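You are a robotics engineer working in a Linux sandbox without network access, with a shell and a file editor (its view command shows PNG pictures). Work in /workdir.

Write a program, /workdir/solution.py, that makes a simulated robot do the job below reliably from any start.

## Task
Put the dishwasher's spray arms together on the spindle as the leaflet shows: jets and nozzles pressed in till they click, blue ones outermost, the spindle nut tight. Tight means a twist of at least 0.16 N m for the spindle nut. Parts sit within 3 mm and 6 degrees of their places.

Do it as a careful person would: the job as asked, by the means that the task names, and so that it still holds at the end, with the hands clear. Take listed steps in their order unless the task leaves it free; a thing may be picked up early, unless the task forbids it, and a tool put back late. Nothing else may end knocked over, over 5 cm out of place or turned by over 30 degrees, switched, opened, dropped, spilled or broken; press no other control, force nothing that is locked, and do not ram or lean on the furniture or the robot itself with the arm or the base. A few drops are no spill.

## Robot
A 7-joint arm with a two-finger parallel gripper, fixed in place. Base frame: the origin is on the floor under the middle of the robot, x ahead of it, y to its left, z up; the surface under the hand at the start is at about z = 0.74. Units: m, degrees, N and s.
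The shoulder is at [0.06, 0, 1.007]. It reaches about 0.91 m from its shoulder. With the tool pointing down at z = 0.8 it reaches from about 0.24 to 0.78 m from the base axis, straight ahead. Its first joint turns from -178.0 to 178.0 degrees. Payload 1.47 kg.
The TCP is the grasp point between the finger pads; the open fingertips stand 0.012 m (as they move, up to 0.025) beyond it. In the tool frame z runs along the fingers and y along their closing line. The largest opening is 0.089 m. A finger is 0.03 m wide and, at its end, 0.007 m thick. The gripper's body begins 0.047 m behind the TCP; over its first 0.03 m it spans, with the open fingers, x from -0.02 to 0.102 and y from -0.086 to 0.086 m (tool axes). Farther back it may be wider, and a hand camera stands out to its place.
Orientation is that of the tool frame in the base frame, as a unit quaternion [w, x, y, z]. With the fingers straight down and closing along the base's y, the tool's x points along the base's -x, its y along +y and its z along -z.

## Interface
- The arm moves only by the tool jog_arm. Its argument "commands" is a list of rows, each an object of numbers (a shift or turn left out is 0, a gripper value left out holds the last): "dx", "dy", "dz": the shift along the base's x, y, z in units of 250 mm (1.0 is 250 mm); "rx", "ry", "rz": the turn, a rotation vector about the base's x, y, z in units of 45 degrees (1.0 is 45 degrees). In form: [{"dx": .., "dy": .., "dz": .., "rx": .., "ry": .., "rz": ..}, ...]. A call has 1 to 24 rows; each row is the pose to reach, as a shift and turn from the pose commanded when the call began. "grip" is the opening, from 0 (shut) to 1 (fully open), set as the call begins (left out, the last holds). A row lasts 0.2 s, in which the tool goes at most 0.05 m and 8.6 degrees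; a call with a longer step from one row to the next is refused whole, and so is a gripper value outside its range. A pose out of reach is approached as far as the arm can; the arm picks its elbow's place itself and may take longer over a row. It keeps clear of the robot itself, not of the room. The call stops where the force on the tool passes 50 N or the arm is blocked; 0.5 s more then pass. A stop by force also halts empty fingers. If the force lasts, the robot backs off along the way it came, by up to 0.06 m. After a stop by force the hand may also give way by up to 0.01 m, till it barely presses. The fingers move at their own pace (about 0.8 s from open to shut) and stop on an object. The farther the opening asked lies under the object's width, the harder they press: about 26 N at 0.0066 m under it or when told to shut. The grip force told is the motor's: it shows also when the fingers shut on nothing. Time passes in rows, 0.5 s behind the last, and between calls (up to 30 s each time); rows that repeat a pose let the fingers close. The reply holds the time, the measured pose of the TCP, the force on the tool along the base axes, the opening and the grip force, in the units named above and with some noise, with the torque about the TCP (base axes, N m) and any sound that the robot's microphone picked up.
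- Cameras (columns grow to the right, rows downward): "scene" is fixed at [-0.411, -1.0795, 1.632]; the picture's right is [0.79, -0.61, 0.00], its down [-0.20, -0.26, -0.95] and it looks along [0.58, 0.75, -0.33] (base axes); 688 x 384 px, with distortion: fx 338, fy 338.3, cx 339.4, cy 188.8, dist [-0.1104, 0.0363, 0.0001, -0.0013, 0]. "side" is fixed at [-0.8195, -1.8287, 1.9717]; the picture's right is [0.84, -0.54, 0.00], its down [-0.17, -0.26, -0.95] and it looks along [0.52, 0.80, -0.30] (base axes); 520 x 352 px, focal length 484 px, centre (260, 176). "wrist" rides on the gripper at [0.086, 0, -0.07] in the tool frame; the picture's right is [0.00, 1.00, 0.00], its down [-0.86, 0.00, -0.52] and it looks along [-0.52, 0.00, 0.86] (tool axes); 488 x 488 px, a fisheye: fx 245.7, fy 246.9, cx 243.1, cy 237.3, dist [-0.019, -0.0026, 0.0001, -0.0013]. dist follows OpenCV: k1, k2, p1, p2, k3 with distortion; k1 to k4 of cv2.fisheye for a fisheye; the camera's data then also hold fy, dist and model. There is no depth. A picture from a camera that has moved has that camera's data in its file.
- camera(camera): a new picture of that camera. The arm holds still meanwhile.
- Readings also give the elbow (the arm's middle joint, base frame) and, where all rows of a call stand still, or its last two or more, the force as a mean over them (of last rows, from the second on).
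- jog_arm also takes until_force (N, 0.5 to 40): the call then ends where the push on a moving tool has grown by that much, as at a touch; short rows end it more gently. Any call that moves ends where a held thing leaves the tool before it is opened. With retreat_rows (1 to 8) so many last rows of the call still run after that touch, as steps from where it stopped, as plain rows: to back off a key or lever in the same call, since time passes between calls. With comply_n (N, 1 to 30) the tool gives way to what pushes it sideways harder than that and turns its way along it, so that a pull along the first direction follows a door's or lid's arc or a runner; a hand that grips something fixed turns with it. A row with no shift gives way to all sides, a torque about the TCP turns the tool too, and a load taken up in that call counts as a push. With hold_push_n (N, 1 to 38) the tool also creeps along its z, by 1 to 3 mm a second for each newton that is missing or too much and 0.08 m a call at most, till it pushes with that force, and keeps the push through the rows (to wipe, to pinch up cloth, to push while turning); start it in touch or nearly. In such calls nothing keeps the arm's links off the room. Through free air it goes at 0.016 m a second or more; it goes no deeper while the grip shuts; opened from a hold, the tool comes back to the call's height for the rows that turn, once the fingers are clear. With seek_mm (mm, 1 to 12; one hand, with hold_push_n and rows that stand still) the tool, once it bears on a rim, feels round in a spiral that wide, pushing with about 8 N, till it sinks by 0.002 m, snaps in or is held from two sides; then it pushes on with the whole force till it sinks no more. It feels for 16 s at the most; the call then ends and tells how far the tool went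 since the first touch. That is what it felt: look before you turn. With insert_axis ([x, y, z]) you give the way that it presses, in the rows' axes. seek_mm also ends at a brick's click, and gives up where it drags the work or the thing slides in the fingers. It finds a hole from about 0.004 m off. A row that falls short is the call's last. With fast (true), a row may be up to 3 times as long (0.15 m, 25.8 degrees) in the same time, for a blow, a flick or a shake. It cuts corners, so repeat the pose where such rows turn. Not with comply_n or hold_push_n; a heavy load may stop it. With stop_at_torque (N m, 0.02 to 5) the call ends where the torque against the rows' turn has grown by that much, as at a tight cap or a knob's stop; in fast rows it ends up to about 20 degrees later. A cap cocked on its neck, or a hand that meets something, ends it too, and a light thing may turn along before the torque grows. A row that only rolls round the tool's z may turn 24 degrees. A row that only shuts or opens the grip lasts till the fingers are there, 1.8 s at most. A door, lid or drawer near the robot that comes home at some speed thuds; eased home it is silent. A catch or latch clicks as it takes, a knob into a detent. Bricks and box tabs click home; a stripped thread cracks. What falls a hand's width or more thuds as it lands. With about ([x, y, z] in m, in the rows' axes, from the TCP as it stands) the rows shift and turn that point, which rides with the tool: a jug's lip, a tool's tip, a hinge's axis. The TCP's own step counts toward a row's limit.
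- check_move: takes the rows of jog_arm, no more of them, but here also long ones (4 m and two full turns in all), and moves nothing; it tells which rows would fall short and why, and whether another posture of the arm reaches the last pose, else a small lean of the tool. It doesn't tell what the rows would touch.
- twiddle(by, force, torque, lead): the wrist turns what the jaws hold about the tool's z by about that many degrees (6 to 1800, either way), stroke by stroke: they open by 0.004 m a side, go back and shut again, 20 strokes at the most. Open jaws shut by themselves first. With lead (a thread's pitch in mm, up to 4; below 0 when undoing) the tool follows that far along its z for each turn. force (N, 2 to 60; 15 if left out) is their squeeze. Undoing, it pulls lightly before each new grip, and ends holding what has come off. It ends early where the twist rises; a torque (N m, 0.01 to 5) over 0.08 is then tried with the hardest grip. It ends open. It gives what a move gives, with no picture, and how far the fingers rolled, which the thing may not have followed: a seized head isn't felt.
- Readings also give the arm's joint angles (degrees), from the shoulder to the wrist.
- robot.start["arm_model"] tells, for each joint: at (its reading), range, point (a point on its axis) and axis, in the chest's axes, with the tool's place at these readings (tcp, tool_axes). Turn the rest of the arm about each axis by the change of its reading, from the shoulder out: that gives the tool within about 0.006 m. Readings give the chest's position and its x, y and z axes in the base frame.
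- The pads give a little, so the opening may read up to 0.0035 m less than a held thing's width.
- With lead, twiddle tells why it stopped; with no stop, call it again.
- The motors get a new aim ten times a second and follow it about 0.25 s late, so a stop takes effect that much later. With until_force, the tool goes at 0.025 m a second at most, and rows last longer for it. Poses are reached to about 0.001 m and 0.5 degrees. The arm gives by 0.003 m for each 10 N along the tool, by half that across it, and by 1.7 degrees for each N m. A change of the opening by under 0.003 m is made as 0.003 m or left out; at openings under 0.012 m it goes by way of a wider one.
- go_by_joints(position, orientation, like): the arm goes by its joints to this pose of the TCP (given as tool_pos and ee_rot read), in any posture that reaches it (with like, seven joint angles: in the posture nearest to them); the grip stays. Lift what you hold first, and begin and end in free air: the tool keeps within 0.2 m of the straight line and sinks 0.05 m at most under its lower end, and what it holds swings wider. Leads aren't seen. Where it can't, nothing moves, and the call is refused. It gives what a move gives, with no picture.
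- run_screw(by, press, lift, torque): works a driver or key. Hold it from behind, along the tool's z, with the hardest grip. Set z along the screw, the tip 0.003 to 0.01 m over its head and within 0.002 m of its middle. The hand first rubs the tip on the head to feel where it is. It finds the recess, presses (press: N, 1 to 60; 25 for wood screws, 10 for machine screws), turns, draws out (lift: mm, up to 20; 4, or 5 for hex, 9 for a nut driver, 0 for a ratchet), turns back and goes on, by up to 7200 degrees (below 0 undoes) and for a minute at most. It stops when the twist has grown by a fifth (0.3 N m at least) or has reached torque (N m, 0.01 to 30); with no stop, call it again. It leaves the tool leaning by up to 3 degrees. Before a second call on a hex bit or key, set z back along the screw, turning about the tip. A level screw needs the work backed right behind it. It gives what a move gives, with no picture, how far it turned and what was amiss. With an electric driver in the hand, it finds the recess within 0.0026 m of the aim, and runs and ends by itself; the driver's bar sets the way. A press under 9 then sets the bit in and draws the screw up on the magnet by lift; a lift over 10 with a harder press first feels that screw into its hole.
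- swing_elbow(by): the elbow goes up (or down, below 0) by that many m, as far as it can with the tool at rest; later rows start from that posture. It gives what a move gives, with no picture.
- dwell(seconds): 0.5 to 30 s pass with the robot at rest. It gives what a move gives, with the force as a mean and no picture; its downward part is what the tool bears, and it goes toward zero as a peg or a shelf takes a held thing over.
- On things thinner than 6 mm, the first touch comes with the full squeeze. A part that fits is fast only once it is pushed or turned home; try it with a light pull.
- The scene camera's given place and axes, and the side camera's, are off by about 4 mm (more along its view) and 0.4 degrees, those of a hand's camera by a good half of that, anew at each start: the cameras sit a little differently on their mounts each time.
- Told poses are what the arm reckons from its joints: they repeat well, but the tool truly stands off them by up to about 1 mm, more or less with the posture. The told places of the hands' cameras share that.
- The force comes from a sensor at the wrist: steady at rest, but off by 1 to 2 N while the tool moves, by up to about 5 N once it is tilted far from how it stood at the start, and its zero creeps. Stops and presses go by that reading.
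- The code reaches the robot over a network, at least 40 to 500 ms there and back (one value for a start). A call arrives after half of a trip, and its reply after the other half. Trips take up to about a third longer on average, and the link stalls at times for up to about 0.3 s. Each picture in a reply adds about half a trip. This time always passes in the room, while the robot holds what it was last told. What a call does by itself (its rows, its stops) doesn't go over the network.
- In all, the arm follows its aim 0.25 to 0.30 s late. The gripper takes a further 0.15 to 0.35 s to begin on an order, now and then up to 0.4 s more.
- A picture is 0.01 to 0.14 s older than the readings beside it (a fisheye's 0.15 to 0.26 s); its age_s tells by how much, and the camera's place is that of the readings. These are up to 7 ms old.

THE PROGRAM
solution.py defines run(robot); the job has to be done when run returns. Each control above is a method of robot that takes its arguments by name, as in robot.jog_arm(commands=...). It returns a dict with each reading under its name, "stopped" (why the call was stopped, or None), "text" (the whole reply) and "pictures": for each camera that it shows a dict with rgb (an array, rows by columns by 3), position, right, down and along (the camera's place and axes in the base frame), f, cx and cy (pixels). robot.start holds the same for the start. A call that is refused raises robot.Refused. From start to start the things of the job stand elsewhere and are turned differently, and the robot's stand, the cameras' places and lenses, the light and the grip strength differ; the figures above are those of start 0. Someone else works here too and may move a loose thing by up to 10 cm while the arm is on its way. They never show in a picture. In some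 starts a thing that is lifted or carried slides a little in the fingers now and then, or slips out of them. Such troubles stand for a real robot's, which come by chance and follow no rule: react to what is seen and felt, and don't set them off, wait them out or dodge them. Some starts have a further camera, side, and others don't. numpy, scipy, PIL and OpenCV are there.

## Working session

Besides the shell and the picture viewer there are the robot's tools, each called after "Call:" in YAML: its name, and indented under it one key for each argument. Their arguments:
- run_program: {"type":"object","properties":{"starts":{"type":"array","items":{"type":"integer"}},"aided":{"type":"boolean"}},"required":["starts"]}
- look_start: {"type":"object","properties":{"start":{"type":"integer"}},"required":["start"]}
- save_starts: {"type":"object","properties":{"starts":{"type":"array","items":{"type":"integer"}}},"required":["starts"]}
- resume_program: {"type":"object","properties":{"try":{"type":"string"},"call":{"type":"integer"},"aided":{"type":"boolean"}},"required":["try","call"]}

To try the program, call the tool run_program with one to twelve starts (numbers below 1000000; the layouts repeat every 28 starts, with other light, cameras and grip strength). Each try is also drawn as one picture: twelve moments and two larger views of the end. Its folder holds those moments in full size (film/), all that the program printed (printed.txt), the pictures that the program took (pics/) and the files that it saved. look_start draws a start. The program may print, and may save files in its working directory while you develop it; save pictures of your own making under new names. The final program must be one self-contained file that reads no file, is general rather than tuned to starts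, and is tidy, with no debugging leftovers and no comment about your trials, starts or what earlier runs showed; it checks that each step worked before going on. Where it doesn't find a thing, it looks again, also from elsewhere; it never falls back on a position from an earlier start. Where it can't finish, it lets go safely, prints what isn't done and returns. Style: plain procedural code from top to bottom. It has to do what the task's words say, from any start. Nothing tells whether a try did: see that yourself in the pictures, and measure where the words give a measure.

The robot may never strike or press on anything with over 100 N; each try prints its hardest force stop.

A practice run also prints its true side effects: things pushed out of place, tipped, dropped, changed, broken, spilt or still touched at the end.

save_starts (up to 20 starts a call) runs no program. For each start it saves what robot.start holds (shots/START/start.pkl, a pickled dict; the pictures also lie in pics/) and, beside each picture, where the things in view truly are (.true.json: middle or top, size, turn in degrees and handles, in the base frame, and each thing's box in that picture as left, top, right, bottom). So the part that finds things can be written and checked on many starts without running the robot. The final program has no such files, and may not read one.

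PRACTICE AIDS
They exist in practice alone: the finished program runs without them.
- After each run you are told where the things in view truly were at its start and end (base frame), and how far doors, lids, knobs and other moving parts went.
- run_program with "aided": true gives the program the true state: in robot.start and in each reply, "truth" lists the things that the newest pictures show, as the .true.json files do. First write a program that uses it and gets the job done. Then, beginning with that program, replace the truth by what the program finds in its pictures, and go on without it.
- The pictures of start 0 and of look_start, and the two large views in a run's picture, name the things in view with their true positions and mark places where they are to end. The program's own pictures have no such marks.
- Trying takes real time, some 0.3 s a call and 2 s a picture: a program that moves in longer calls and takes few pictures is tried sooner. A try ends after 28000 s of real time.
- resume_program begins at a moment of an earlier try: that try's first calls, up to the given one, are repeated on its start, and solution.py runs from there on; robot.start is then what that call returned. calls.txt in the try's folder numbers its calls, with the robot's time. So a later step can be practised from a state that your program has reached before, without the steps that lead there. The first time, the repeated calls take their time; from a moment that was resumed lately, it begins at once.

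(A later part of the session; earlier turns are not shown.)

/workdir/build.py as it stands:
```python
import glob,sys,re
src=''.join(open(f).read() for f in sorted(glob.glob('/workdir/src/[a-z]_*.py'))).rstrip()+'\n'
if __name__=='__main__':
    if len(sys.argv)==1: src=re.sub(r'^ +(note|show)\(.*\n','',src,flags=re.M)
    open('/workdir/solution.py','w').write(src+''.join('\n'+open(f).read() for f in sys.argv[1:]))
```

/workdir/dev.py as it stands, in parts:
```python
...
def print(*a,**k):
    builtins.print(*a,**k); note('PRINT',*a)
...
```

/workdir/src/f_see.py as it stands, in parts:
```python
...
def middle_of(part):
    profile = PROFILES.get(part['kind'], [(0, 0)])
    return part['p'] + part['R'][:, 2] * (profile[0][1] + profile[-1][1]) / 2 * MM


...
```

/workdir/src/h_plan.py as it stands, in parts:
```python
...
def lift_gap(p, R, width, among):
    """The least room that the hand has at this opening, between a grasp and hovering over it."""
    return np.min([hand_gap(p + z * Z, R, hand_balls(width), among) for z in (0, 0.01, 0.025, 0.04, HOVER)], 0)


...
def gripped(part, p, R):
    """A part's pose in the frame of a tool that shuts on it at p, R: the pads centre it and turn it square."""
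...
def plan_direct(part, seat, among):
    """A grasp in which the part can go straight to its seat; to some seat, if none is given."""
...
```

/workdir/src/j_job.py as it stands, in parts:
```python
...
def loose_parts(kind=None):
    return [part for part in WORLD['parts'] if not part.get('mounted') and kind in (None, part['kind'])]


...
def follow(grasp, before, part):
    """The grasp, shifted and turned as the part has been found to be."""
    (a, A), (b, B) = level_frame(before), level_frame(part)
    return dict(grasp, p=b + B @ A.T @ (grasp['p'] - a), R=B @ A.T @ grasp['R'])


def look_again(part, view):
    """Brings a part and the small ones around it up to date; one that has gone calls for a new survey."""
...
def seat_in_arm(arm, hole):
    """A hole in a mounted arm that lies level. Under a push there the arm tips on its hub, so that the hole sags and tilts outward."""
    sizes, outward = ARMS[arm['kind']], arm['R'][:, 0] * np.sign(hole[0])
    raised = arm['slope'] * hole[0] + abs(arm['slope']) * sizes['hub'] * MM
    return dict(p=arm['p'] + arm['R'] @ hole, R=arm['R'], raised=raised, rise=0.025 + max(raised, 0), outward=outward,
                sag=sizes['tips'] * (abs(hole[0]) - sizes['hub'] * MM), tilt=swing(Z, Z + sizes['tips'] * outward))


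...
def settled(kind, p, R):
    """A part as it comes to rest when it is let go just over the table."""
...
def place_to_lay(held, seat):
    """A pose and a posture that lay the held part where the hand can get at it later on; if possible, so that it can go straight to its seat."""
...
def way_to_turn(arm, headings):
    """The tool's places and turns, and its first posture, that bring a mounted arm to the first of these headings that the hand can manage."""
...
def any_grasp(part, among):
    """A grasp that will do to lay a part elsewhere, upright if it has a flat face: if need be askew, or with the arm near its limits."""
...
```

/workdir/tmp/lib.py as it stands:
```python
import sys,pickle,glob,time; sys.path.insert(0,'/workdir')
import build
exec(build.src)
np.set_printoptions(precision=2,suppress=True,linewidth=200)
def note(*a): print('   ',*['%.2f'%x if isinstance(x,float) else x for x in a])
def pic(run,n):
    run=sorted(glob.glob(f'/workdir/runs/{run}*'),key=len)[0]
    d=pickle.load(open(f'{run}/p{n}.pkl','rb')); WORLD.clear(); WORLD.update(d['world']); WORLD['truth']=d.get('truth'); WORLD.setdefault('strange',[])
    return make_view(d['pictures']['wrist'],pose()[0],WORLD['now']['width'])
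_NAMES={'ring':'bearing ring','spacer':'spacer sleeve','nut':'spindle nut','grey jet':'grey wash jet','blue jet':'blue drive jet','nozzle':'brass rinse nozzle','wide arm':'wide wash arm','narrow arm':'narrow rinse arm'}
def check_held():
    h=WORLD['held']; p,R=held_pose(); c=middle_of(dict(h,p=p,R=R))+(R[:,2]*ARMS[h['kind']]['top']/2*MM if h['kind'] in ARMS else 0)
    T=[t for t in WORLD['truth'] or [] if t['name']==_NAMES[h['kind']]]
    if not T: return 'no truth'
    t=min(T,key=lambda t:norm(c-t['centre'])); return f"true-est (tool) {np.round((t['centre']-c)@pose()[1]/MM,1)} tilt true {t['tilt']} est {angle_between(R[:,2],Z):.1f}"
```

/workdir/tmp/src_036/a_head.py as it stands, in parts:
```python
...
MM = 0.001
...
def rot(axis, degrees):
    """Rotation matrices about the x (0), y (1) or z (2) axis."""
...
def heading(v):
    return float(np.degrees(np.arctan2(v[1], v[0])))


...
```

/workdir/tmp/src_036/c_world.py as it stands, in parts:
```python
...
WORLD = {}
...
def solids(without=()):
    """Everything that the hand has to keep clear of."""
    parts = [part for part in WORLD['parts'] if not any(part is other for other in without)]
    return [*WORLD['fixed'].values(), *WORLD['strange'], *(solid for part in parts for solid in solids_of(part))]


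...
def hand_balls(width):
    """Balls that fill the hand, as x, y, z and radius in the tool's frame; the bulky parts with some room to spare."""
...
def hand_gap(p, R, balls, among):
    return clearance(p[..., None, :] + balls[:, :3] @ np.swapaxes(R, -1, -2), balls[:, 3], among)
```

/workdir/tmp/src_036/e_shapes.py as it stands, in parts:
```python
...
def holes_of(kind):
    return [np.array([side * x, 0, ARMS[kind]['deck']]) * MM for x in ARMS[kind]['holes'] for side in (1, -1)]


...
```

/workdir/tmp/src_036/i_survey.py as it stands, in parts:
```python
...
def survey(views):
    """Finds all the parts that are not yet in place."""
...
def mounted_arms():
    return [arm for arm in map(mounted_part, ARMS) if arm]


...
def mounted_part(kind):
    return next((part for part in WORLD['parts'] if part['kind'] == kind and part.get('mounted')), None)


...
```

```bash
cd /workdir && cat > tmp/t78.py <<'EOF'
exec(open('/workdir/tmp/lib.py').read())
for n in (153,485):
    v=pic('036_start72',n); h=WORLD['held']
    t0=time.time(); p,R,q=place_to_lay(h,None); print(p/MM,R[:,2],R[:,0],'table gap',hand_gap(p,R,hand_balls(h['width'])[hand_balls(h['width'])[:,2]<-0.03],[WORLD['fixed']['table']]),time.time()-t0)
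    s=settled(h['kind'],p+R@h['p'],R@h['R']); print(middle_of(s)/MM,s['R'][:,2])
views=[pic('036_start63',n) for n in (671,673,675,677,679,681,683,685)]
WORLD['fixed'].pop('swept',None); survey(views); print([(p['kind'],middle_of(p)/MM,p['merit']) for p in loose_parts()])
part=loose_parts('nozzle')[0]; arm=mounted_part('narrow arm'); seat=seat_in_arm(arm,holes_of('narrow arm')[3])
g=plan_direct(part,seat,solids([part])); print(g)
g=any_grasp(part,solids([part])); print(g)
WORLD['held']=dict(gripped(part,g['p'],g['R']),width=0.015,origin=middle_of(part)); h=WORLD['held']
p,R,q=place_to_lay(h,seat); print(p/MM,R[:,2],(R@h['R'])[:,2])
v=pic('037_start63',24); WORLD['fixed'].pop('swept',None)
w,nr=mounted_arms(); print(way_to_turn(w,[-113.7+90]) is None, way_to_turn(nr,heading(w['R'][:,0])+np.array([-45,45])) is None)
nr['R']=rot(2,heading(w['R'][:,0])-45); print(way_to_turn(w,-113.7+np.array([90,60,-60,45,-45])) is None)
EOF
python3 tmp/t78.py; python3 build.py dev.py
```

```text
[445.61 -15.34 767.39] [-0.4   0.69 -0.6 ] [-0.3   0.52  0.8 ] table gap 0.029599999999999054 0.6913573741912842
[440.    -5.62 747.5 ] [-0.5   0.87 -0.  ]
[ 390.24 -271.26  767.39] [ 0.69  0.4  -0.6 ] [0.52 0.3  0.8 ] table gap 0.029599999999999942 0.25307631492614746
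[ 400.   -265.62  747.5 ] [0.87 0.5  0.  ]
[('nut', array([ 480.4 , -174.79,  748.92]), 1.524508000916236), ('nozzle', array([655.27,  82.68, 763.45]), 1.2482485729217978)]
None
{'p': array([0.66, 0.08, 0.78]), 'R': array([[-0.49, -0.87, -0.  ],
       [-0.87,  0.49, -0.  ],
       [ 0.  ,  0.  , -1.  ]]), 'width': 0.023, 'cost': np.float64(3.715520015682604), 'skew': False, 'open': 0.03, 'q': array([ 10.81,  32.56,  -3.54,  93.24,   2.35,  54.27, 126.  ]), 'total': np.float64(3.7261854343690826)}
[ 440.   -394.68  765.87] [ 0.  0. -1.] [ 0. -1.  0.]
True False
False
```

Call:
run_program:
  starts: [87,94,74,79,81,83,91,68,99,100,75,76]
  aided: true

```text
start 87: the program ran to its end; ended at 1111 s after 509 calls; force stops 0; side effects: none; picture: runs/038_start87/film.png
truly, at the start (base frame, m): bearing ring middle [0.64, -0.033, 0.745], turned -98.0 degrees; wide wash arm middle [0.448, 0.355, 0.752], turned 94.0 degrees; spacer sleeve middle [0.7, -0.072, 0.752], turned 84.0 degrees; narrow rinse arm middle [0.771, 0.063, 0.749], turned 91.0 degrees; blue drive jet middle [0.479, 0.003, 0.749], turned 7.0 degrees; grey wash jet middle [0.512, 0.117, 0.749], turned -33.0 degrees; grey wash jet middle [0.691, -0.032, 0.749], turned -14.0 degrees; grey wash jet middle [0.585, 0.299, 0.749], turned 39.0 degrees; blue drive jet middle [0.701, 0.463, 0.749], turned 39.0 degrees; brass rinse nozzle middle [0.703, 0.223, 0.747], turned -120.0 degrees; brass rinse nozzle middle [0.532, 0.252, 0.747], turned 94.0 degrees; brass rinse nozzle middle [0.702, 0.164, 0.747], turned 150.0 degrees; spindle nut middle [0.519, -0.125, 0.749], turned 28.0 degrees
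truly, at the end (base frame, m): bearing ring middle [0.651, 0.095, 0.78], turned -148.0 degrees; wide wash arm middle [0.65, 0.095, 0.797], turned 90.0 degrees; spacer sleeve middle [0.65, 0.095, 0.821], turned 92.0 degrees; narrow rinse arm middle [0.65, 0.096, 0.842], turned 60.0 degrees; blue drive jet middle [0.652, 0.245, 0.805], turned 126.0 degrees; grey wash jet middle [0.65, -0.005, 0.805], turned -179.0 degrees; grey wash jet middle [0.651, 0.145, 0.805], turned -168.0 degrees; grey wash jet middle [0.65, 0.045, 0.805], turned -144.0 degrees; grey wash jet middle [0.651, 0.195, 0.805], turned 175.0 degrees; blue drive jet middle [0.649, -0.055, 0.805], turned -80.0 degrees; brass rinse nozzle middle [0.589, -0.013, 0.849], turned -126.0 degrees; brass rinse nozzle middle [0.621, 0.043, 0.849], turned 125.0 degrees; brass rinse nozzle middle [0.712, 0.204, 0.849], turned -164.0 degrees; brass rinse nozzle middle [0.68, 0.148, 0.849], turned 175.0 degrees; spindle nut middle [0.65, 0.095, 0.861], turned 42.0 degrees
ring: the ring is no longer where it was

start 94: the program ran to its end; ended at 1022 s after 455 calls; force stops 0; side effects: none; picture: runs/038_start94/film.png
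truly, at the start (base frame, m): bearing ring middle [0.664, -0.273, 0.745], turned 12.0 degrees; wide wash arm middle [0.532, -0.011, 0.752], turned -89.0 degrees; spacer sleeve middle [0.81, -0.322, 0.752], turned -163.0 degrees; narrow rinse arm middle [0.702, -0.064, 0.749], turned 57.0 degrees; blue drive jet middle [0.582, 0.2, 0.749], turned 173.0 degrees; grey wash jet middle [0.623, 0.368, 0.749], turned -123.0 degrees; grey wash jet middle [0.745, 0.121, 0.749], turned -72.0 degrees; grey wash jet middle [0.631, 0.114, 0.749], turned -132.0 degrees; grey wash jet middle [0.478, 0.294, 0.749], turned 108.0 degrees; blue drive jet middle [0.469, -0.03, 0.749], turned -90.0 degrees; brass rinse nozzle middle [0.686, 0.159, 0.747], turned -167.0 degrees; brass rinse nozzle middle [0.541, 0.398, 0.747], turned 28.0 degrees; brass rinse nozzle middle [0.42, 0.08, 0.747], turned -169.0 degrees; brass rinse nozzle middle [0.425, 0.18, 0.747], turned 101.0 degrees; spindle nut middle [0.581, -0.294, 0.749], turned 73.0 degrees
truly, at the end (base frame, m): bearing ring middle [0.651, -0.005, 0.78], turned 57.0 degrees; wide wash arm middle [0.65, -0.005, 0.797], turned -90.0 degrees; spacer sleeve middle [0.65, -0.005, 0.821], turned -180.0 degrees; narrow rinse arm middle [0.65, -0.004, 0.842], turned 61.0 degrees; blue drive jet middle [0.65, -0.155, 0.805], turned -80.0 degrees; grey wash jet middle [0.65, 0.095, 0.805], turned 174.0 degrees; grey wash jet middle [0.65, -0.105, 0.805], turned -99.0 degrees; grey wash jet middle [0.65, -0.055, 0.805], turned -174.0 degrees; grey wash jet middle [0.65, 0.045, 0.805], turned 157.0 degrees; blue drive jet middle [0.65, 0.145, 0.805], turned 176.0 degrees; brass rinse nozzle middle [0.68, 0.048, 0.849], turned 169.0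 degrees; brass rinse nozzle middle [0.589, -0.114, 0.849], turned -100.0 degrees; brass rinse nozzle middle [0.711, 0.105, 0.849], turned 111.0 degrees; brass rinse nozzle middle [0.621, -0.057, 0.849], turned 128.0 degrees; spindle nut middle [0.65, -0.005, 0.861], turned 104.0 degrees

start 74: the program ran to its end; ended at 1203 s after 503 calls; force stops 0; side effects: none; picture: runs/038_start74/film.png
truly, at the start (base frame, m): bearing ring middle [0.482, -0.417, 0.745], turned 179.0 degrees; wide wash arm middle [0.485, -0.21, 0.752], turned 153.0 degrees; spacer sleeve middle [0.722, -0.288, 0.752], turned -15.0 degrees; narrow rinse arm middle [0.731, -0.066, 0.749], turned -88.0 degrees; blue drive jet middle [0.639, -0.016, 0.749], turned 31.0 degrees; grey wash jet middle [0.658, 0.056, 0.749], turned 17.0 degrees; grey wash jet middle [0.444, 0.08, 0.749], turned -86.0 degrees; grey wash jet middle [0.509, 0.147, 0.749], turned 127.0 degrees; grey wash jet middle [0.484, 0.251, 0.749], turned 120.0 degrees; blue drive jet middle [0.739, 0.274, 0.749], turned 138.0 degrees; brass rinse nozzle middle [0.588, -0.017, 0.747], turned 35.0 degrees; brass rinse nozzle middle [0.378, 0.128, 0.747], turned -160.0 degrees; brass rinse nozzle middle [0.71, -0.074, 0.747], turned -1.0 degrees; brass rinse nozzle middle [0.553, 0.031, 0.747], turned -49.0 degrees; spindle nut middle [0.619, -0.436, 0.749], turned -9.0 degrees
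truly, at the end (base frame, m): bearing ring middle [0.651, -0.105, 0.78], turned -145.0 degrees; wide wash arm middle [0.65, -0.105, 0.797], turned -90.0 degrees; spacer sleeve middle [0.65, -0.105, 0.821], turned 50.0 degrees; narrow rinse arm middle [0.65, -0.105, 0.842], turned -119.0 degrees; blue drive jet middle [0.649, 0.045, 0.805], turned -161.0 degrees; grey wash jet middle [0.65, -0.055, 0.805], turned 175.0 degrees; grey wash jet middle [0.651, -0.205, 0.805], turned -151.0 degrees; grey wash jet middle [0.65, -0.005, 0.805], turned 165.0 degrees; blue drive jet middle [0.651, -0.255, 0.805], turned 147.0 degrees; brass rinse nozzle middle [0.621, -0.157, 0.849], turned 6.0 degrees; brass rinse nozzle middle [0.589, -0.214, 0.849], turned -108.0 degrees; brass rinse nozzle middle [0.712, 0.004, 0.849], turned -108.0 degrees; brass rinse nozzle middle [0.68, -0.052, 0.849], turned 163.0 degrees; spindle nut middle [0.65, -0.105, 0.861], turned 15.0 degrees
nozzle: the held thing left the tool; the commanded pose is now the measured one

start 79: the program ran to its end; ended at 1182 s after 594 calls; force stops 0; side effects: none; picture: runs/038_start79/film.png
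truly, at the start (base frame, m): bearing ring middle [0.646, -0.311, 0.745], turned -175.0 degrees; wide wash arm middle [0.433, 0.105, 0.752], turned 3.0 degrees; spacer sleeve middle [0.607, -0.251, 0.752], turned 14.0 degrees; narrow rinse arm middle [0.745, -0.106, 0.749], turned 103.0 degrees; blue drive jet middle [0.593, 0.345, 0.749], turned 175.0 degrees; grey wash jet middle [0.593, -0.115, 0.749], turned 91.0 degrees; grey wash jet middle [0.69, 0.297, 0.749], turned 7.0 degrees; grey wash jet middle [0.432, 0.164, 0.749], turned 67.0 degrees; grey wash jet middle [0.542, 0.306, 0.749], turned -111.0 degrees; blue drive jet middle [0.754, 0.124, 0.749], turned 62.0 degrees; brass rinse nozzle middle [0.453, 0.212, 0.747], turned -168.0 degrees; brass rinse nozzle middle [0.594, 0.028, 0.747], turned -118.0 degrees; spindle nut middle [0.634, -0.373, 0.749], turned -138.0 degrees; red knob middle [0.55, 0.435, 0.754], turned -90.0 degrees
truly, at the end (base frame, m): wide wash arm middle [0.65, -0.055, 0.797], turned -90.0 degrees; spacer sleeve middle [0.65, -0.055, 0.821], turned 74.0 degrees; narrow rinse arm middle [0.65, -0.055, 0.842], turned 59.0 degrees; blue drive jet middle [0.651, 0.095, 0.805], turned 173.0 degrees; grey wash jet middle [0.65, -0.155, 0.805], turned -148.0 degrees; grey wash jet middle [0.65, -0.005, 0.805], turned -165.0 degrees; grey wash jet middle [0.651, 0.045, 0.805], turned -175.0 degrees; blue drive jet middle [0.649, -0.205, 0.805], turned 178.0 degrees; brass rinse nozzle middle [0.866, 0.184, 0.747], turned 67.0 degrees; brass rinse nozzle middle [0.62, -0.106, 0.849], turned 132.0 degrees; brass rinse nozzle middle [0.681, -0.003, 0.848], turned 134.0 degrees; brass rinse nozzle middle [0.714, 0.053, 0.847], turned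 65.0 degrees; spindle nut middle [0.634, -0.373, 0.749], turned -138.0 degrees
nozzle: the hand cannot get at the nozzle
nozzle: the hand cannot get at the nozzle
nozzle: the hand cannot get at the nozzle
nozzle: the hand cannot get at the nozzle
nozzle: the hand cannot get at the nozzle
nozzle: the hand cannot get at the nozzle
nozzle: the hand cannot get at the nozzle
nozzle: the hand cannot get at the nozzle
not done: nozzle, nut

start 81: the program ran to its end; ended at 1335 s after 616 calls; force stops 0; side effects: none; picture: runs/038_start81/film.png
truly, at the start (base frame, m): bearing ring middle [0.726, -0.446, 0.745], turned -50.0 degrees; wide wash arm middle [0.489, 0.088, 0.752], turned 0.0 degrees; spacer sleeve middle [0.506, -0.32, 0.752], turned -65.0 degrees; narrow rinse arm middle [0.718, -0.159, 0.749], turned -104.0 degrees; blue drive jet middle [0.779, 0.15, 0.749], turned -67.0 degrees; grey wash jet middle [0.509, 0.172, 0.749], turned 131.0 degrees; grey wash jet middle [0.475, 0.283, 0.749], turned -6.0 degrees; grey wash jet middle [0.515, -0.009, 0.749], turned -96.0 degrees; blue drive jet middle [0.483, -0.157, 0.749], turned -38.0 degrees; brass rinse nozzle middle [0.556, -0.02, 0.747], turned -12.0 degrees; brass rinse nozzle middle [0.677, 0.347, 0.747], turned -71.0 degrees; brass rinse nozzle middle [0.871, 0.285, 0.747], turned -131.0 degrees; brass rinse nozzle middle [0.446, 0.213, 0.747], turned -76.0 degrees; spindle nut middle [0.571, -0.27, 0.749], turned 16.0 degrees; red knob middle [0.55, 0.435, 0.754], turned -90.0 degrees; lock collar middle [0.55, 0.515, 0.749], turned -90.0 degrees
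truly, at the end (base frame, m): bearing ring middle [0.651, -0.055, 0.78], turned 21.0 degrees; wide wash arm middle [0.65, -0.055, 0.797], turned 90.0 degrees; spacer sleeve middle [0.65, -0.055, 0.821], turned -27.0 degrees; narrow rinse arm middle [0.65, -0.055, 0.842], turned -120.0 degrees; blue drive jet middle [0.65, -0.205, 0.805], turned -133.0 degrees; grey wash jet middle [0.65, 0.045, 0.805], turned -149.0 degrees; grey wash jet middle [0.65, -0.005, 0.805], turned 147.0 degrees; grey wash jet middle [0.65, -0.155, 0.805], turned -169.0 degrees; blue drive jet middle [0.65, 0.095, 0.805], turned 156.0 degrees; brass rinse nozzle middle [0.588, -0.163, 0.849], turned -116.0 degrees; brass rinse nozzle middle [0.62, -0.107, 0.849], turned 140.0 degrees; brass rinse nozzle middle [0.712, 0.054, 0.849], turned 98.0 degrees; brass rinse nozzle middle [0.68, -0.002, 0.849], turned 165.0 degrees; spindle nut middle [0.65, -0.055, 0.861], turned 41.0 degrees
grey jet: no grey jet could be taken

start 83: the program ran to its end; ended at 1251 s after 535 calls; force stops 0; side effects: none; picture: runs/038_start83/film.png
truly, at the start (base frame, m): bearing ring middle [0.685, -0.288, 0.745], turned -172.0 degrees; wide wash arm middle [0.449, -0.115, 0.752], turned -113.0 degrees; spacer sleeve middle [0.627, -0.102, 0.752], turned 112.0 degrees; narrow rinse arm middle [0.748, -0.03, 0.749], turned -90.0 degrees; blue drive jet middle [0.741, 0.319, 0.749], turned 162.0 degrees; grey wash jet middle [0.588, 0.006, 0.749], turned -143.0 degrees; grey wash jet middle [0.667, 0.315, 0.749], turned 176.0 degrees; grey wash jet middle [0.626, 0.321, 0.749], turned 33.0 degrees; blue drive jet middle [0.468, 0.14, 0.749], turned -9.0 degrees; brass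 rinse nozzle middle [0.591, 0.125, 0.747], turned 158.0 degrees; brass rinse nozzle middle [0.575, 0.399, 0.747], turned -14.0 degrees; brass rinse nozzle middle [0.649, 0.128, 0.747], turned -163.0 degrees; brass rinse nozzle middle [0.669, -0.126, 0.747], turned -90.0 degrees; spindle nut middle [0.615, -0.178, 0.749], turned 34.0 degrees
truly, at the end (base frame, m): bearing ring middle [0.65, -0.005, 0.78], turned -128.0 degrees; wide wash arm middle [0.65, -0.005, 0.797], turned -90.0 degrees; spacer sleeve middle [0.65, -0.005, 0.821], turned 139.0 degrees; narrow rinse arm middle [0.65, -0.004, 0.842], turned -120.0 degrees; blue drive jet middle [0.649, -0.156, 0.805], turned -72.0 degrees; grey wash jet middle [0.65, -0.056, 0.805], turned -111.0 degrees; grey wash jet middle [0.651, 0.094, 0.805], turned 156.0 degrees; grey wash jet middle [0.65, -0.106, 0.805], turned -153.0 degrees; grey wash jet middle [0.65, 0.044, 0.805], turned 136.0 degrees; blue drive jet middle [0.651, 0.144, 0.805], turned 178.0 degrees; brass rinse nozzle middle [0.712, 0.104, 0.849], turned 102.0 degrees; brass rinse nozzle middle [0.589, -0.113, 0.849], turned -88.0 degrees; brass rinse nozzle middle [0.68, 0.048, 0.849], turned 171.0 degrees; brass rinse nozzle middle [0.621, -0.057, 0.849], turned 74.0 degrees; spindle nut middle [0.65, -0.005, 0.861], turned 69.0 degrees
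blue jet: the held thing left the tool; the commanded pose is now the measured one

start 91: the program ran to its end; ended at 1093 s after 443 calls; force stops 0; side effects: none; picture: runs/038_start91/film.png
truly, at the start (base frame, m): bearing ring middle [0.705, -0.278, 0.745], turned 98.0 degrees; wide wash arm middle [0.603, -0.186, 0.752], turned -92.0 degrees; spacer sleeve middle [0.562, -0.409, 0.752], turned -74.0 degrees; narrow rinse arm middle [0.81, -0.155, 0.749], turned -90.0 degrees; blue drive jet middle [0.516, 0.212, 0.749], turned 160.0 degrees; grey wash jet middle [0.695, 0.193, 0.749], turned -45.0 degrees; grey wash jet middle [0.676, -0.065, 0.749], turned -133.0 degrees; blue drive jet middle [0.693, -0.224, 0.749], turned -36.0 degrees; brass rinse nozzle middle [0.702, 0.238, 0.747], turned 139.0 degrees; brass rinse nozzle middle [0.77, -0.113, 0.748], turned -123.0 degrees; brass rinse nozzle middle [0.535, 0.088, 0.747], turned 40.0 degrees; brass rinse nozzle middle [0.517, -0.084, 0.747], turned -120.0 degrees; spindle nut middle [0.48, -0.176, 0.749], turned 86.0 degrees
truly, at the end (base frame, m): bearing ring middle [0.701, -0.155, 0.78], turned 130.0 degrees; wide wash arm middle [0.7, -0.155, 0.797], turned -89.0 degrees; spacer sleeve middle [0.7, -0.155, 0.821], turned -42.0 degrees; narrow rinse arm middle [0.7, -0.155, 0.842], turned -120.0 degrees; blue drive jet middle [0.698, -0.005, 0.805], turned -164.0 degrees; grey wash jet middle [0.699, -0.055, 0.805], turned -153.0 degrees; grey wash jet middle [0.7, -0.105, 0.805], turned -145.0 degrees; grey wash jet middle [0.701, -0.255, 0.805], turned 179.0 degrees; blue drive jet middle [0.702, -0.305, 0.805], turned -173.0 degrees; brass rinse nozzle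 middle [0.638, -0.263, 0.848], turned -127.0 degrees; brass rinse nozzle middle [0.763, -0.046, 0.849], turned 135.0 degrees; brass rinse nozzle middle [0.671, -0.207, 0.849], turned 119.0 degrees; brass rinse nozzle middle [0.73, -0.103, 0.849], turned 157.0 degrees; spindle nut middle [0.7, -0.155, 0.861], turned 93.0 degrees

start 68: the program ran to its end; ended at 1036 s after 493 calls; force stops 0; side effects: none; picture: runs/038_start68/film.png
truly, at the start (base frame, m): bearing ring middle [0.455, -0.332, 0.745], turned -78.0 degrees; wide wash arm middle [0.535, -0.105, 0.752], turned -90.0 degrees; spacer sleeve middle [0.53, -0.448, 0.752], turned -62.0 degrees; narrow rinse arm middle [0.646, -0.351, 0.749], turned 92.0 degrees; blue drive jet middle [0.688, 0.024, 0.749], turned 8.0 degrees; grey wash jet middle [0.701, 0.072, 0.749], turned -143.0 degrees; grey wash jet middle [0.709, -0.018, 0.749], turned -105.0 degrees; grey wash jet middle [0.411, -0.062, 0.749], turned 61.0 degrees; grey wash jet middle [0.692, -0.156, 0.749], turned 75.0 degrees; blue drive jet middle [0.472, -0.173, 0.749], turned 95.0 degrees; brass rinse nozzle middle [0.699, -0.213, 0.747], turned -30.0 degrees; brass rinse nozzle middle [0.614, 0.011, 0.747], turned -175.0 degrees; brass rinse nozzle middle [0.668, 0.257, 0.747], turned 178.0 degrees; brass rinse nozzle middle [0.449, 0.153, 0.747], turned 139.0 degrees; spindle nut middle [0.59, -0.187, 0.749], turned 82.0 degrees
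truly, at the end (base frame, m): bearing ring middle [0.65, -0.105, 0.78], turned -42.0 degrees; wide wash arm middle [0.65, -0.105, 0.797], turned -90.0 degrees; spacer sleeve middle [0.651, -0.105, 0.821], turned -27.0 degrees; narrow rinse arm middle [0.65, -0.104, 0.842], turned 60.0 degrees; blue drive jet middle [0.65, -0.255, 0.805], turned -132.0 degrees; grey wash jet middle [0.65, -0.005, 0.805], turned -166.0 degrees; grey wash jet middle [0.65, -0.205, 0.805], turned -160.0 degrees; grey wash jet middle [0.65, -0.055, 0.805], turned 175.0 degrees; blue drive jet middle [0.65, 0.045, 0.805], turned -161.0 degrees; brass rinse nozzle middle [0.712, 0.004, 0.849], turned 136.0 degrees; brass rinse nozzle middle [0.68, -0.052, 0.849], turned 111.0 degrees; brass rinse nozzle middle [0.588, -0.213, 0.849], turned -109.0 degrees; brass rinse nozzle middle [0.621, -0.157, 0.849], turned 121.0 degrees; spindle nut middle [0.65, -0.105, 0.861], turned 118.0 degrees
wide arm: the grey jet is no longer where it was

start 99: the program ran to its end; ended at 1230 s after 613 calls; force stops 0; side effects: none; picture: runs/038_start99/film.png
truly, at the start (base frame, m): bearing ring middle [0.692, -0.274, 0.745], turned 93.0 degrees; wide wash arm middle [0.451, -0.166, 0.752], turned -97.0 degrees; spacer sleeve middle [0.538, -0.256, 0.752], turned -138.0 degrees; narrow rinse arm middle [0.763, -0.182, 0.749], turned 83.0 degrees; blue drive jet middle [0.603, 0.013, 0.749], turned -167.0 degrees; grey wash jet middle [0.701, -0.16, 0.751], turned -39.0 degrees; grey wash jet middle [0.755, 0.194, 0.749], turned -77.0 degrees; grey wash jet middle [0.648, -0.026, 0.749], turned -42.0 degrees; blue drive jet middle [0.589, -0.235, 0.749], turned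 159.0 degrees; brass rinse nozzle middle [0.562, -0.19, 0.747], turned -58.0 degrees; brass rinse nozzle middle [0.48, 0.118, 0.747], turned 60.0 degrees; brass rinse nozzle middle [0.613, -0.088, 0.747], turned 95.0 degrees; brass rinse nozzle middle [0.494, 0.06, 0.747], turned -102.0 degrees; spindle nut middle [0.705, -0.483, 0.749], turned -87.0 degrees
truly, at the end (base frame, m): bearing ring middle [0.651, -0.155, 0.78], turned 125.0 degrees; wide wash arm middle [0.65, -0.155, 0.797], turned -90.0 degrees; spacer sleeve middle [0.65, -0.155, 0.821], turned -120.0 degrees; narrow rinse arm middle [0.65, -0.154, 0.842], turned 60.0 degrees; blue drive jet middle [0.65, -0.005, 0.805], turned -150.0 degrees; grey wash jet middle [0.65, -0.055, 0.805], turned 177.0 degrees; grey wash jet middle [0.65, -0.105, 0.805], turned -155.0 degrees; grey wash jet middle [0.65, -0.255, 0.805], turned -140.0 degrees; blue drive jet middle [0.65, -0.305, 0.805], turned -152.0 degrees; brass rinse nozzle middle [0.714, -0.047, 0.85], turned 133.0 degrees; brass rinse nozzle middle [0.62, -0.206, 0.849], turned 132.0 degrees; brass rinse nozzle middle [0.587, -0.262, 0.849], turned -83.0 degrees; brass rinse nozzle middle [0.681, -0.103, 0.849], turned 142.0 degrees; spindle nut middle [0.65, -0.155, 0.861], turned -70.0 degrees; red knob middle [0.55, 0.335, 0.754], turned -90.0 degrees
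nozzle: the nozzle is no longer where it was
nozzle: the nozzle cannot be brought to its place in this grasp

start 100: the program ran to its end; ended at 1219 s after 581 calls; force stops 0; side effects: none; picture: runs/038_start100/film.png
truly, at the start (base frame, m): bearing ring middle [0.594, -0.335, 0.745], turned 99.0 degrees; wide wash arm middle [0.468, -0.15, 0.752], turned 136.0 degrees; narrow rinse arm middle [0.74, -0.123, 0.749], turned -93.0 degrees; grey wash jet middle [0.818, 0.222, 0.749], turned 12.0 degrees; grey wash jet middle [0.571, 0.219, 0.749], turned -15.0 degrees; blue drive jet middle [0.421, 0.166, 0.749], turned 3.0 degrees; brass rinse nozzle middle [0.634, 0.289, 0.747], turned 131.0 degrees; brass rinse nozzle middle [0.683, 0.294, 0.747], turned 144.0 degrees; spindle nut middle [0.674, -0.262, 0.749], turned -4.0 degrees
truly, at the end (base frame, m): bearing ring middle [0.651, -0.105, 0.78], turned 140.0 degrees; wide wash arm middle [0.65, -0.105, 0.797], turned 90.0 degrees; spacer sleeve middle [0.651, -0.105, 0.821], turned -102.0 degrees; narrow rinse arm middle [0.65, -0.104, 0.842], turned -120.0 degrees; blue drive jet middle [0.651, 0.045, 0.805], turned 118.0 degrees; grey wash jet middle [0.651, -0.055, 0.805], turned 171.0 degrees; grey wash jet middle [0.65, -0.205, 0.805], turned 166.0 degrees; grey wash jet middle [0.651, -0.005, 0.805], turned 139.0 degrees; blue drive jet middle [0.649, -0.255, 0.805], turned -137.0 degrees; brass rinse nozzle middle [0.588, -0.213, 0.849], turned -121.0 degrees; brass rinse nozzle middle [0.68, -0.052, 0.849], turned 128.0 degrees; brass rinse nozzle middle [0.62, -0.157, 0.849], turned 120.0 degrees; brass rinse nozzle middle [0.713, 0.004, 0.849], turned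 106.0 degrees; spindle nut middle [0.65, -0.105, 0.861], turned 24.0 degrees

start 75: the program ran to its end; ended at 1072 s after 489 calls; force stops 0; side effects: none; picture: runs/038_start75/film.png
truly, at the start (base frame, m): bearing ring middle [0.771, -0.288, 0.745], turned -25.0 degrees; wide wash arm middle [0.533, -0.077, 0.752], turned -90.0 degrees; spacer sleeve middle [0.689, -0.192, 0.752], turned 170.0 degrees; narrow rinse arm middle [0.775, 0.012, 0.749], turned -95.0 degrees; blue drive jet middle [0.558, 0.201, 0.749], turned -173.0 degrees; grey wash jet middle [0.424, 0.041, 0.749], turned 27.0 degrees; grey wash jet middle [0.719, 0.095, 0.749], turned 156.0 degrees; grey wash jet middle [0.794, 0.26, 0.749], turned 47.0 degrees; grey wash jet middle [0.549, 0.142, 0.749], turned -117.0 degrees; blue drive jet middle [0.58, 0.084, 0.749], turned -37.0 degrees; brass rinse nozzle middle [0.421, 0.14, 0.747], turned 46.0 degrees; brass rinse nozzle middle [0.737, 0.373, 0.747], turned -17.0 degrees; brass rinse nozzle middle [0.642, 0.121, 0.747], turned 60.0 degrees; brass rinse nozzle middle [0.385, 0.093, 0.747], turned -45.0 degrees; spindle nut middle [0.659, -0.118, 0.749], turned 91.0 degrees
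truly, at the end (base frame, m): bearing ring middle [0.65, -0.005, 0.78], turned 36.0 degrees; wide wash arm middle [0.65, -0.005, 0.797], turned -90.0 degrees; spacer sleeve middle [0.651, -0.005, 0.821], turned -175.0 degrees; narrow rinse arm middle [0.65, -0.005, 0.842], turned -120.0 degrees; blue drive jet middle [0.649, 0.145, 0.805], turned 150.0 degrees; grey wash jet middle [0.65, -0.055, 0.805], turned 167.0 degrees; grey wash jet middle [0.65, 0.095, 0.805], turned 157.0 degrees; grey wash jet middle [0.651, -0.105, 0.805], turned 171.0 degrees; grey wash jet middle [0.65, 0.045, 0.805], turned 169.0 degrees; blue drive jet middle [0.651, -0.155, 0.805], turned -177.0 degrees; brass rinse nozzle middle [0.621, -0.057, 0.849], turned 128.0 degrees; brass rinse nozzle middle [0.589, -0.113, 0.849], turned -87.0 degrees; brass rinse nozzle middle [0.68, 0.048, 0.849], turned 174.0 degrees; brass rinse nozzle middle [0.712, 0.104, 0.849], turned 123.0 degrees; spindle nut middle [0.65, -0.005, 0.861], turned 106.0 degrees
grey jet: the grey jet is no longer where it was

start 76: the program ran to its end; ended at 1135 s after 484 calls; force stops 0; side effects: none; picture: runs/038_start76/film.png
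truly, at the start (base frame, m): bearing ring middle [0.683, -0.37, 0.745], turned -170.0 degrees; wide wash arm middle [0.443, -0.178, 0.752], turned 57.0 degrees; spacer sleeve middle [0.651, -0.27, 0.752], turned -109.0 degrees; narrow rinse arm middle [0.75, -0.014, 0.749], turned -81.0 degrees; blue drive jet middle [0.396, 0.084, 0.749], turned 138.0 degrees; grey wash jet middle [0.603, 0.119, 0.749], turned 82.0 degrees; grey wash jet middle [0.451, 0.214, 0.749], turned -51.0 degrees; grey wash jet middle [0.681, 0.151, 0.749], turned -104.0 degrees; grey wash jet middle [0.542, 0.049, 0.749], turned 95.0 degrees; blue drive jet middle [0.709, 0.39, 0.749], turned -69.0 degrees; brass rinse nozzle middle [0.588, 0.052, 0.747], turned 179.0 degrees; brass rinse nozzle middle [0.516, 0.25, 0.747], turned 161.0 degrees; brass rinse nozzle middle [0.526, 0.111, 0.747], turned 162.0 degrees; brass rinse nozzle middle [0.761, 0.376, 0.747], turned 70.0 degrees; spindle nut middle [0.637, -0.089, 0.749], turned 137.0 degrees
truly, at the end (base frame, m): wide wash arm middle [0.65, -0.005, 0.797], turned 90.0 degrees; spacer sleeve middle [0.65, -0.005, 0.821], turned -80.0 degrees; narrow rinse arm middle [0.65, -0.005, 0.842], turned -119.0 degrees; blue drive jet middle [0.65, 0.145, 0.805], turned 163.0 degrees; grey wash jet middle [0.65, -0.105, 0.805], turned 170.0 degrees; grey wash jet middle [0.65, 0.045, 0.805], turned 170.0 degrees; grey wash jet middle [0.65, 0.095, 0.805], turned 121.0 degrees; grey wash jet middle [0.65, -0.055, 0.805], turned -171.0 degrees; blue drive jet middle [0.65, -0.155, 0.805], turned -164.0 degrees; brass rinse nozzle middle [0.711, 0.105, 0.849], turned 128.0 degrees; brass rinse nozzle middle [0.621, -0.057, 0.849],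 turned 141.0 degrees; brass rinse nozzle middle [0.68, 0.048, 0.849], turned 136.0 degrees; brass rinse nozzle middle [0.589, -0.114, 0.849], turned -178.0 degrees; spindle nut middle [0.65, -0.005, 0.861], turned 136.0 degrees
```

```bash
cd /workdir; rm -rf tmp/src_038; cp -r src tmp/src_038; grep -n "PRINT\|TAKE\|STEP" runs/038_start79/log.txt | cut -c1-170 | head -50; sed -n 24,48p runs/038_start79/log.txt; grep -n "PIC look<scan" runs/038_start79/log.txt | awk '{print $1}' | tr '\n' ' '
```

```text
46:    STEP ('ring', None, None)
47:    TAKE ring [ 647.32 -310.1   744.75] axis [0. 0. 1.] tool [ 0.62  0.   -0.79] total 4.02 False
70:    STEP ('wide arm', None, None)
71:    TAKE nozzle [865.59 185.86 747.48] axis [ 0.64 -0.77  0.01] tool [ 0.75 -0.43 -0.5 ] total 7.01 True
79:    TAKE wide arm [433.65 105.36 739.66] axis [0. 0. 1.] tool [-0.42 -0.02 -0.91] total 2.07 False
115:    STEP ('grey jet', 'wide arm', array([0.05, 0.  , 0.02]))
116:    TAKE grey jet [431.46 163.83 748.9 ] axis [-0.37 -0.93 -0.  ] tool [ 0.03  0.08 -1.  ] total 3.27 False
143:    STEP ('grey jet', 'wide arm', array([-0.05,  0.  ,  0.02]))
144:    TAKE grey jet [ 593.64 -114.06  748.77] axis [ 0.01 -1.   -0.  ] tool [ 0.21  0.   -0.98] total 9.91 False
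182:    STEP ('grey jet', 'wide arm', array([0.1 , 0.  , 0.02]))
183:    TAKE grey jet [543.03 306.52 748.74] axis [ 0.33  0.94 -0.01] tool [ 0.  0. -1.] total 2.29 False
211:    STEP ('grey jet', 'wide arm', array([-0.1 ,  0.  ,  0.02]))
212:    TAKE grey jet [690.37 297.7  748.95] axis [-0.99 -0.11  0.01] tool [ 0.09  0.01 -1.  ] total 2.69 False
241:    STEP ('blue jet', 'wide arm', array([0.15, 0.  , 0.02]))
242:    TAKE blue jet [593.64 345.94 748.93] axis [0.99 0.14 0.01] tool [ 0.  0. -1.] total 2.43 False
272:    STEP ('blue jet', 'wide arm', array([-0.15,  0.  ,  0.02]))
273:    TAKE blue jet [754.61 125.16 748.75] axis [-0.47 -0.88 -0.01] tool [-0. -0. -1.] total 2.45 False
304:    STEP ('spacer', None, None)
318:    TAKE spacer [ 608.9  -250.38  751.67] axis [0. 0. 1.] tool [ 0.  0. -1.] total 0.05 False
329:    TAKE spacer [ 608.39 -250.12  751.95] axis [0. 0. 1.] tool [-0. -0. -1.] total 0.09 False
355:    STEP ('narrow arm', None, None)
356:    TAKE narrow arm [ 745.66 -105.38  739.72] axis [0. 0. 1.] tool [-0.  0. -1.] total 0.01 False
378:    STEP ('nozzle', 'narrow arm', array([0.06, 0.  , 0.01]))
379:    TAKE nozzle [453.29 210.79 747.44] axis [ 0.97  0.23 -0.01] tool [ 0.  0. -1.] total 2.49 False
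439:    STEP ('nozzle', 'narrow arm', array([-0.06,  0.  ,  0.01]))
440:    TAKE nozzle [708.59 355.33 747.49] axis [-0.44  0.9   0.02] tool [ 0.09  0.05 -0.99] total 4.40 False
480:    STEP ('nozzle', 'narrow arm', array([0.12, 0.  , 0.01]))
481:    TAKE nozzle [594.72  28.74 747.48] axis [ 0.43  0.9  -0.  ] tool [-0.  0. -1.] total 0.96 False
501:    TAKE nozzle [500.66  25.28 747.5 ] axis [0.5  0.86 0.  ] tool [ 0.  0. -1.] total 0.90 False
541:    STEP ('nozzle', 'narrow arm', array([-0.12,  0.  ,  0.01]))
542:    PRINT nozzle: the hand cannot get at the nozzle
571:    STEP ('nozzle', 'narrow arm', array([-0.12,  0.  ,  0.01]))
572:    TAKE nozzle [865.47 186.06 747.56] axis [ 0.65 -0.76 -0.01] tool [ 0.75 -0.43 -0.5 ] total 6.76 True
579:    PRINT nozzle: the hand cannot get at the nozzle
611:    STEP ('nozzle', 'narrow arm', array([-0.12,  0.  ,  0.01]))
612:    TAKE nozzle [865.86 185.46 747.52] axis [ 0.62 -0.78 -0.01] tool [ 0.75 -0.43 -0.5 ] total 7.47 True
620:    PRINT nozzle: the hand cannot get at the nozzle
648:    STEP ('nozzle', 'narrow arm', array([-0.12,  0.  ,  0.01]))
649:    TAKE nozzle [865.61 185.97 747.55] axis [ 0.64 -0.77 -0.01] tool [ 0.75 -0.43 -0.5 ] total 6.90 True
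656:    PRINT nozzle: the hand cannot get at the nozzle
688:    STEP ('nozzle', 'narrow arm', array([-0.12,  0.  ,  0.01]))
689:    TAKE nozzle [865.82 185.53 747.69] axis [ 0.62 -0.78 -0.01] tool [ 0.75 -0.43 -0.5 ] total 7.21 True
697:    PRINT nozzle: the hand cannot get at the nozzle
725:    STEP ('nozzle', 'narrow arm', array([-0.12,  0.  ,  0.01]))
726:    TAKE nozzle [865.57 185.58 747.58] axis [ 0.65 -0.76 -0.01] tool [ 0.75 -0.43 -0.5 ] total 7.23 True
733:    PRINT nozzle: the hand cannot get at the nozzle
765:    STEP ('nozzle', 'narrow arm', array([-0.12,  0.  ,  0.01]))
766:    TAKE nozzle [865.94 185.37 747.41] axis [ 0.63 -0.78  0.01] tool [ 0.75 -0.43 -0.5 ] total 7.69 True
774:    PRINT nozzle: the hand cannot get at the nozzle
802:    STEP ('nozzle', 'narrow arm', array([-0.12,  0.  ,  0.01]))
21 32s line<scan<take_stock  [ 421.5 -353.8  937.6] e[ 0.3 -0.6  0.2] F[-0.4, -0.2, -0.4] w88.8  
22 PIC look<scan<take_stock cpu 1
    locate rack 0.93
    locate foot 0.73
    locate wide arm 0.84
    locate narrow arm 0.78
    leaflet 0.91 [ 0.82 -0.05  0.74]
    wide arm [-217.  160.   -0.] Rz 1.00 m 0.00
    narrow arm [ 95. -51.  -0.] Rz 1.00 m 0.00
    ring [  -4. -255.    5.] Rz 1.00 m 1.71
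    nozzle [-197.  267.    7.] Rz -0.02 m 1.61
    grey jet [-108.  361.    9.] Rz -0.01 m 1.60
    nozzle [215. 241.   7.] Rz 0.01 m 1.58
    grey jet [-219.  218.    9.] Rz -0.03 m 1.58
    grey jet [-57. -59.   9.] Rz -0.00 m 1.57
    nozzle [ 58. 411.   7.] Rz -0.02 m 1.55
    spacer [ -42. -196.   12.] Rz 1.00 m 1.53
    blue jet [104. 180.   9.] Rz -0.01 m 1.51
    blue jet [-57. 400.   9.] Rz -0.00 m 1.50
    nozzle [-56.  83.   7.] Rz -0.00 m 1.49
    nut [ -16. -318.    9.] Rz 1.00 m 1.46
    grey jet [ 39. 352.   9.] Rz 0.01 m 1.44
    STEP ('ring', None, None)
    TAKE ring [ 647.32 -310.1   744.75] axis [0. 0. 1.] tool [ 0.62  0.   -0.79] total 4.02 False
23 51s grip<take<fetch  [ 421.4 -353.5  937.5] e[ 0.2 -0.3  0.1] F[-0.2, -0.1, -0.3] w50.0  
11:8 13:10 15:12 17:14 19:16 21:18 23:20 25:22 554:382 556:384 558:386 560:388 562:390 564:392 566:394 568:396 590:410 592:412 594:414 596:416 598:418 600:420 602:422 604:424 606:426 608:428 631:443 633:445 635:447 637:449 639:451 641:453 643:455 645:457 667:471 669:473 671:475 673:477 675:479 677:481 679:483 681:485 683:487 685:489 708:504 710:506 712:508 714:510 716:512 718:514 720:516 722:518 744:532 746:534 748:536 750:538 752:540 754:542 756:544 758:546 760:548 762:550 785:565 787:567 789:569 791:571 793:573 795:575 797:577 799:579 
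```

```bash
cd /workdir && sed -n 71,79p runs/038_start79/log.txt | cut -c1-190; sed -n 572,579p runs/038_start79/log.txt | cut -c1-190; grep -n "TAKE nozzle \[86" -A6 runs/03[0-6]_start{23,51}/log.txt 2>/dev/null | cut -c1-200 | head -30; cat > tmp/t79.py <<'EOF'
exec(open('/workdir/tmp/lib.py').read())
n=[l.split()[0] for l in open('/workdir/runs/038_start79/log.txt') if 'PIC look<take<move_aside' in l]
print(n)
v=pic('038_start79',n[0]); part=[p for p in loose_parts('nozzle') if p['p'][0]>0.85][0]
print({k:(np.round(s[0],3),s[2]) for k,s in WORLD['fixed'].items() if k in('rack','leaflet','leaflet stand')}, WORLD['fixed']['leaflet'][1])
g=any_grasp(part,solids([part])); print({k:g[k] for k in ('p','width','open','cost','total')},g['R'][:,2])
for name,s in WORLD['fixed'].items():
    print(name, lift_gap(g['p'],g['R'],g['open'],[s])*1e3, lift_gap(g['p'],g['R'],g['width'],[s])*1e3)
before=dict(part); look_again(part,v); print(middle_of(part)-middle_of(before),part['R'][:,2],before['R'][:,2])
g=follow(g,before,part)
for name,s in WORLD['fixed'].items():
    print(name, lift_gap(g['p'],g['R'],g['open'],[s])*1e3, lift_gap(g['p'],g['R'],g['width'],[s])*1e3)
cv2.imwrite('/workdir/tmp/a.png',np.hstack([cv2.resize(pic('038_start79',k)['rgb'].astype(np.uint8)[:,:,::-1],(700,700),interpolation=cv2.INTER_CUBIC) for k in (12,n[0])]))
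EOF
python3 tmp/t79.py
```

```text
    TAKE nozzle [865.59 185.86 747.48] axis [ 0.64 -0.77  0.01] tool [ 0.75 -0.43 -0.5 ] total 7.01 True
40 94s grip<take<move_aside  [647.6 -58.2 833.7] e[ 0.5  0.  -0.5] F[-0.6, -0.1, -0.3] w25.6  
41 97s line<travel<take  [647.4 -58.  939.6] e[-0.2  0.2 -0.4] F[-0.4, -0.1, -0.5] w25.6  
42 100s by_joints<travel<take  [746.8  30.2 904.4] e[0.6 0.1 0.2] F[-0.1, -0.3, -0.1] w25.6   q[ 13.  34. -11.  86.  -4.  43.  -0.]
43 103s by_joints<travel<take  [853.1 191.3 940.6] e[0.2 0.1 0.6] F[0.0, -0.8, -0.5] w25.6   q[ 26.  56.  -8.  58. -62.  44.  92.]
44 105s line<travel<take  [853.  190.9 827.2] e[ 0.1 -0.3  0.3] F[0.1, -0.5, -0.3] w25.6  
45 PIC look<take<move_aside cpu 28
    no room
    TAKE wide arm [433.65 105.36 739.66] axis [0. 0. 1.] tool [-0.42 -0.02 -0.91] total 2.07 False
    TAKE nozzle [865.47 186.06 747.56] axis [ 0.65 -0.76 -0.01] tool [ 0.75 -0.43 -0.5 ] total 6.76 True
397 817s grip<take<move_aside  [ 421.5 -354.   937.3] e[ 0.5  0.7 -0.1] F[0.0, -0.5, 0.0] w25.6  
398 820s by_joints<travel<take  [ 705.6 -193.6 1011.2] e[-0.6 -0.8 -0.2] F[0.6, -0.6, 0.0] w25.6   q[ 28.  31. -47.  91. -14.  43.  12.]
399 823s by_joints<travel<take  [852.7 191.2 940.4] e[-0.2 -0.1  0.4] F[0.3, -0.6, -0.4] w25.6   q[ 32.  56. -20.  59. -52.  39.  90.]
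400 825s line<travel<take  [853.4 191.  827. ] e[ 0.5 -0.3  0.1] F[-0.1, -0.7, -0.5] w25.6  
401 PIC look<take<move_aside cpu 110
    no room
    PRINT nozzle: the hand cannot get at the nozzle
runs/032_start23/log.txt:69:    TAKE nozzle [865.53 186.65 747.68] axis [ 0.64 -0.77 -0.02] tool [ 0.75 -0.43 -0.5 ] total 7.26 True
runs/032_start23/log.txt-70-39 74s grip<take<move_aside  [647.7 -56.2 834.1] e[ 0.3  0.  -0. ] F[-0.1, -1.9, 2.5] w25.5  
runs/032_start23/log.txt-71-40 76s line<travel<take  [648.1 -55.8 940.6] e[0.4 0.4 0.6] F[-0.2, -2.0, 2.4] w25.5  
runs/032_start23/log.txt-72-41 79s by_joints<travel<take  [747.1  31.8 905.7] e[ 0.2  0.1 -0.1] F[0.1, 0.2, 0.3] w25.5   q[ 14.  35. -12.  86.  -5.  44.   1.]
runs/032_start23/log.txt-73-42 82s by_joints<travel<take  [854.1 191.9 940.4] e[0.9 0.1 0.4] F[-0.1, 0.5, 2.1] w25.5   q[ 26.  56.  -8.  57. -62.  44.  92.]
runs/032_start23/log.txt-74-43 84s line<travel<take  [853.3 191.6 826. ] e[ 0.1 -0.2 -0.9] F[-0.1, 0.6, 2.0] w25.5  
runs/032_start23/log.txt-75-44 PIC look<take<move_aside cpu 24
--
runs/034_start51/log.txt:71:    TAKE nozzle [867.36 185.01 747.67] axis [ 0.68 -0.73 -0.01] tool [ 0.75 -0.43 -0.5 ] total 6.26 True
runs/034_start51/log.txt-72-40 90s grip<take<move_aside  [647.4 -57.3 833.8] e[ 0.4  0.2 -0.2] F[-1.2, -0.9, 0.2] w25.0  
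runs/034_start51/log.txt-73-41 92s line<travel<take  [647.6 -57.4 939.7] e[ 0.2 -0.1 -0.3] F[-1.0, -1.0, 0.0] w25.0  
runs/034_start51/log.txt-74-42 95s by_joints<travel<take  [746.4  33.8 902.3] e[-0.2  0.4 -0.3] F[-0.2, -0.4, -0.4] w25.0   q[12. 35. -9. 86. -5. 44. -0.]
runs/034_start51/log.txt-75-43 98s by_joints<travel<take  [855.3 190.7 940.4] e[0.2 0.3 0.4] F[-2.2, -1.4, -0.5] w25.0   q[ 24.  56.  -4.  56. -66.  45.  93.]
runs/034_start51/log.txt-76-44 100s line<travel<take  [855.3 190.2 826.4] e[ 0.2 -0.2 -0.5] F[-1.9, -1.6, -0.3] w25.0  
runs/034_start51/log.txt-77-45 PIC look<take<move_aside cpu 28
['45', '334', '337', '401', '434', '462', '495', '523', '556', '584']
{'rack': (array([0.65, 0.21, 0.75]), array([0.12, 0.04, 0.01])), 'leaflet': (array([ 0.89, -0.05,  0.87]), array([0.01, 0.21, 0.16])), 'leaflet stand': (array([ 0.93, -0.05,  0.85]), array([0.05, 0.2 , 0.16]))} [[ 0.87 -0.    0.49]
 [ 0.    1.    0.  ]
 [-0.49  0.    0.87]]
{'p': array([0.85, 0.19, 0.77]), 'width': np.float64(0.019), 'open': np.float64(0.026), 'cost': np.float64(6.930839178256533), 'total': np.float64(7.094264955558496)} [ 0.75 -0.43 -0.5 ]
table 1.2274126178820903 1.1557253088029522
rack 3.124767049518375 3.124767049518375
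spindle 0 50.0 50.0
spindle 1 50.0 50.0
spindle 2 50.0 50.0
spindle 3 50.0 50.0
leaflet 1.3376854266152487 4.304799871944459
leaflet stand 18.33768542661521 21.304799871944418
things left 50.0 50.0
leaflet left 50.0 50.0
things right 50.0 50.0
leaflet right 50.0 50.0
[ 0. -0. -0.] [ 0.67 -0.74 -0.  ] [ 0.64 -0.77  0.01]
table 1.2274126178820903 1.1557253088029522
rack 3.124767049518375 3.124767049518375
spindle 0 50.0 50.0
spindle 1 50.0 50.0
spindle 2 50.0 50.0
spindle 3 50.0 50.0
leaflet -0.915173374411429 2.1211992656391487
leaflet stand 16.08482662558853 19.121199265639135
things left 50.0 50.0
leaflet left 50.0 50.0
things right 50.0 50.0
leaflet right 50.0 50.0
```

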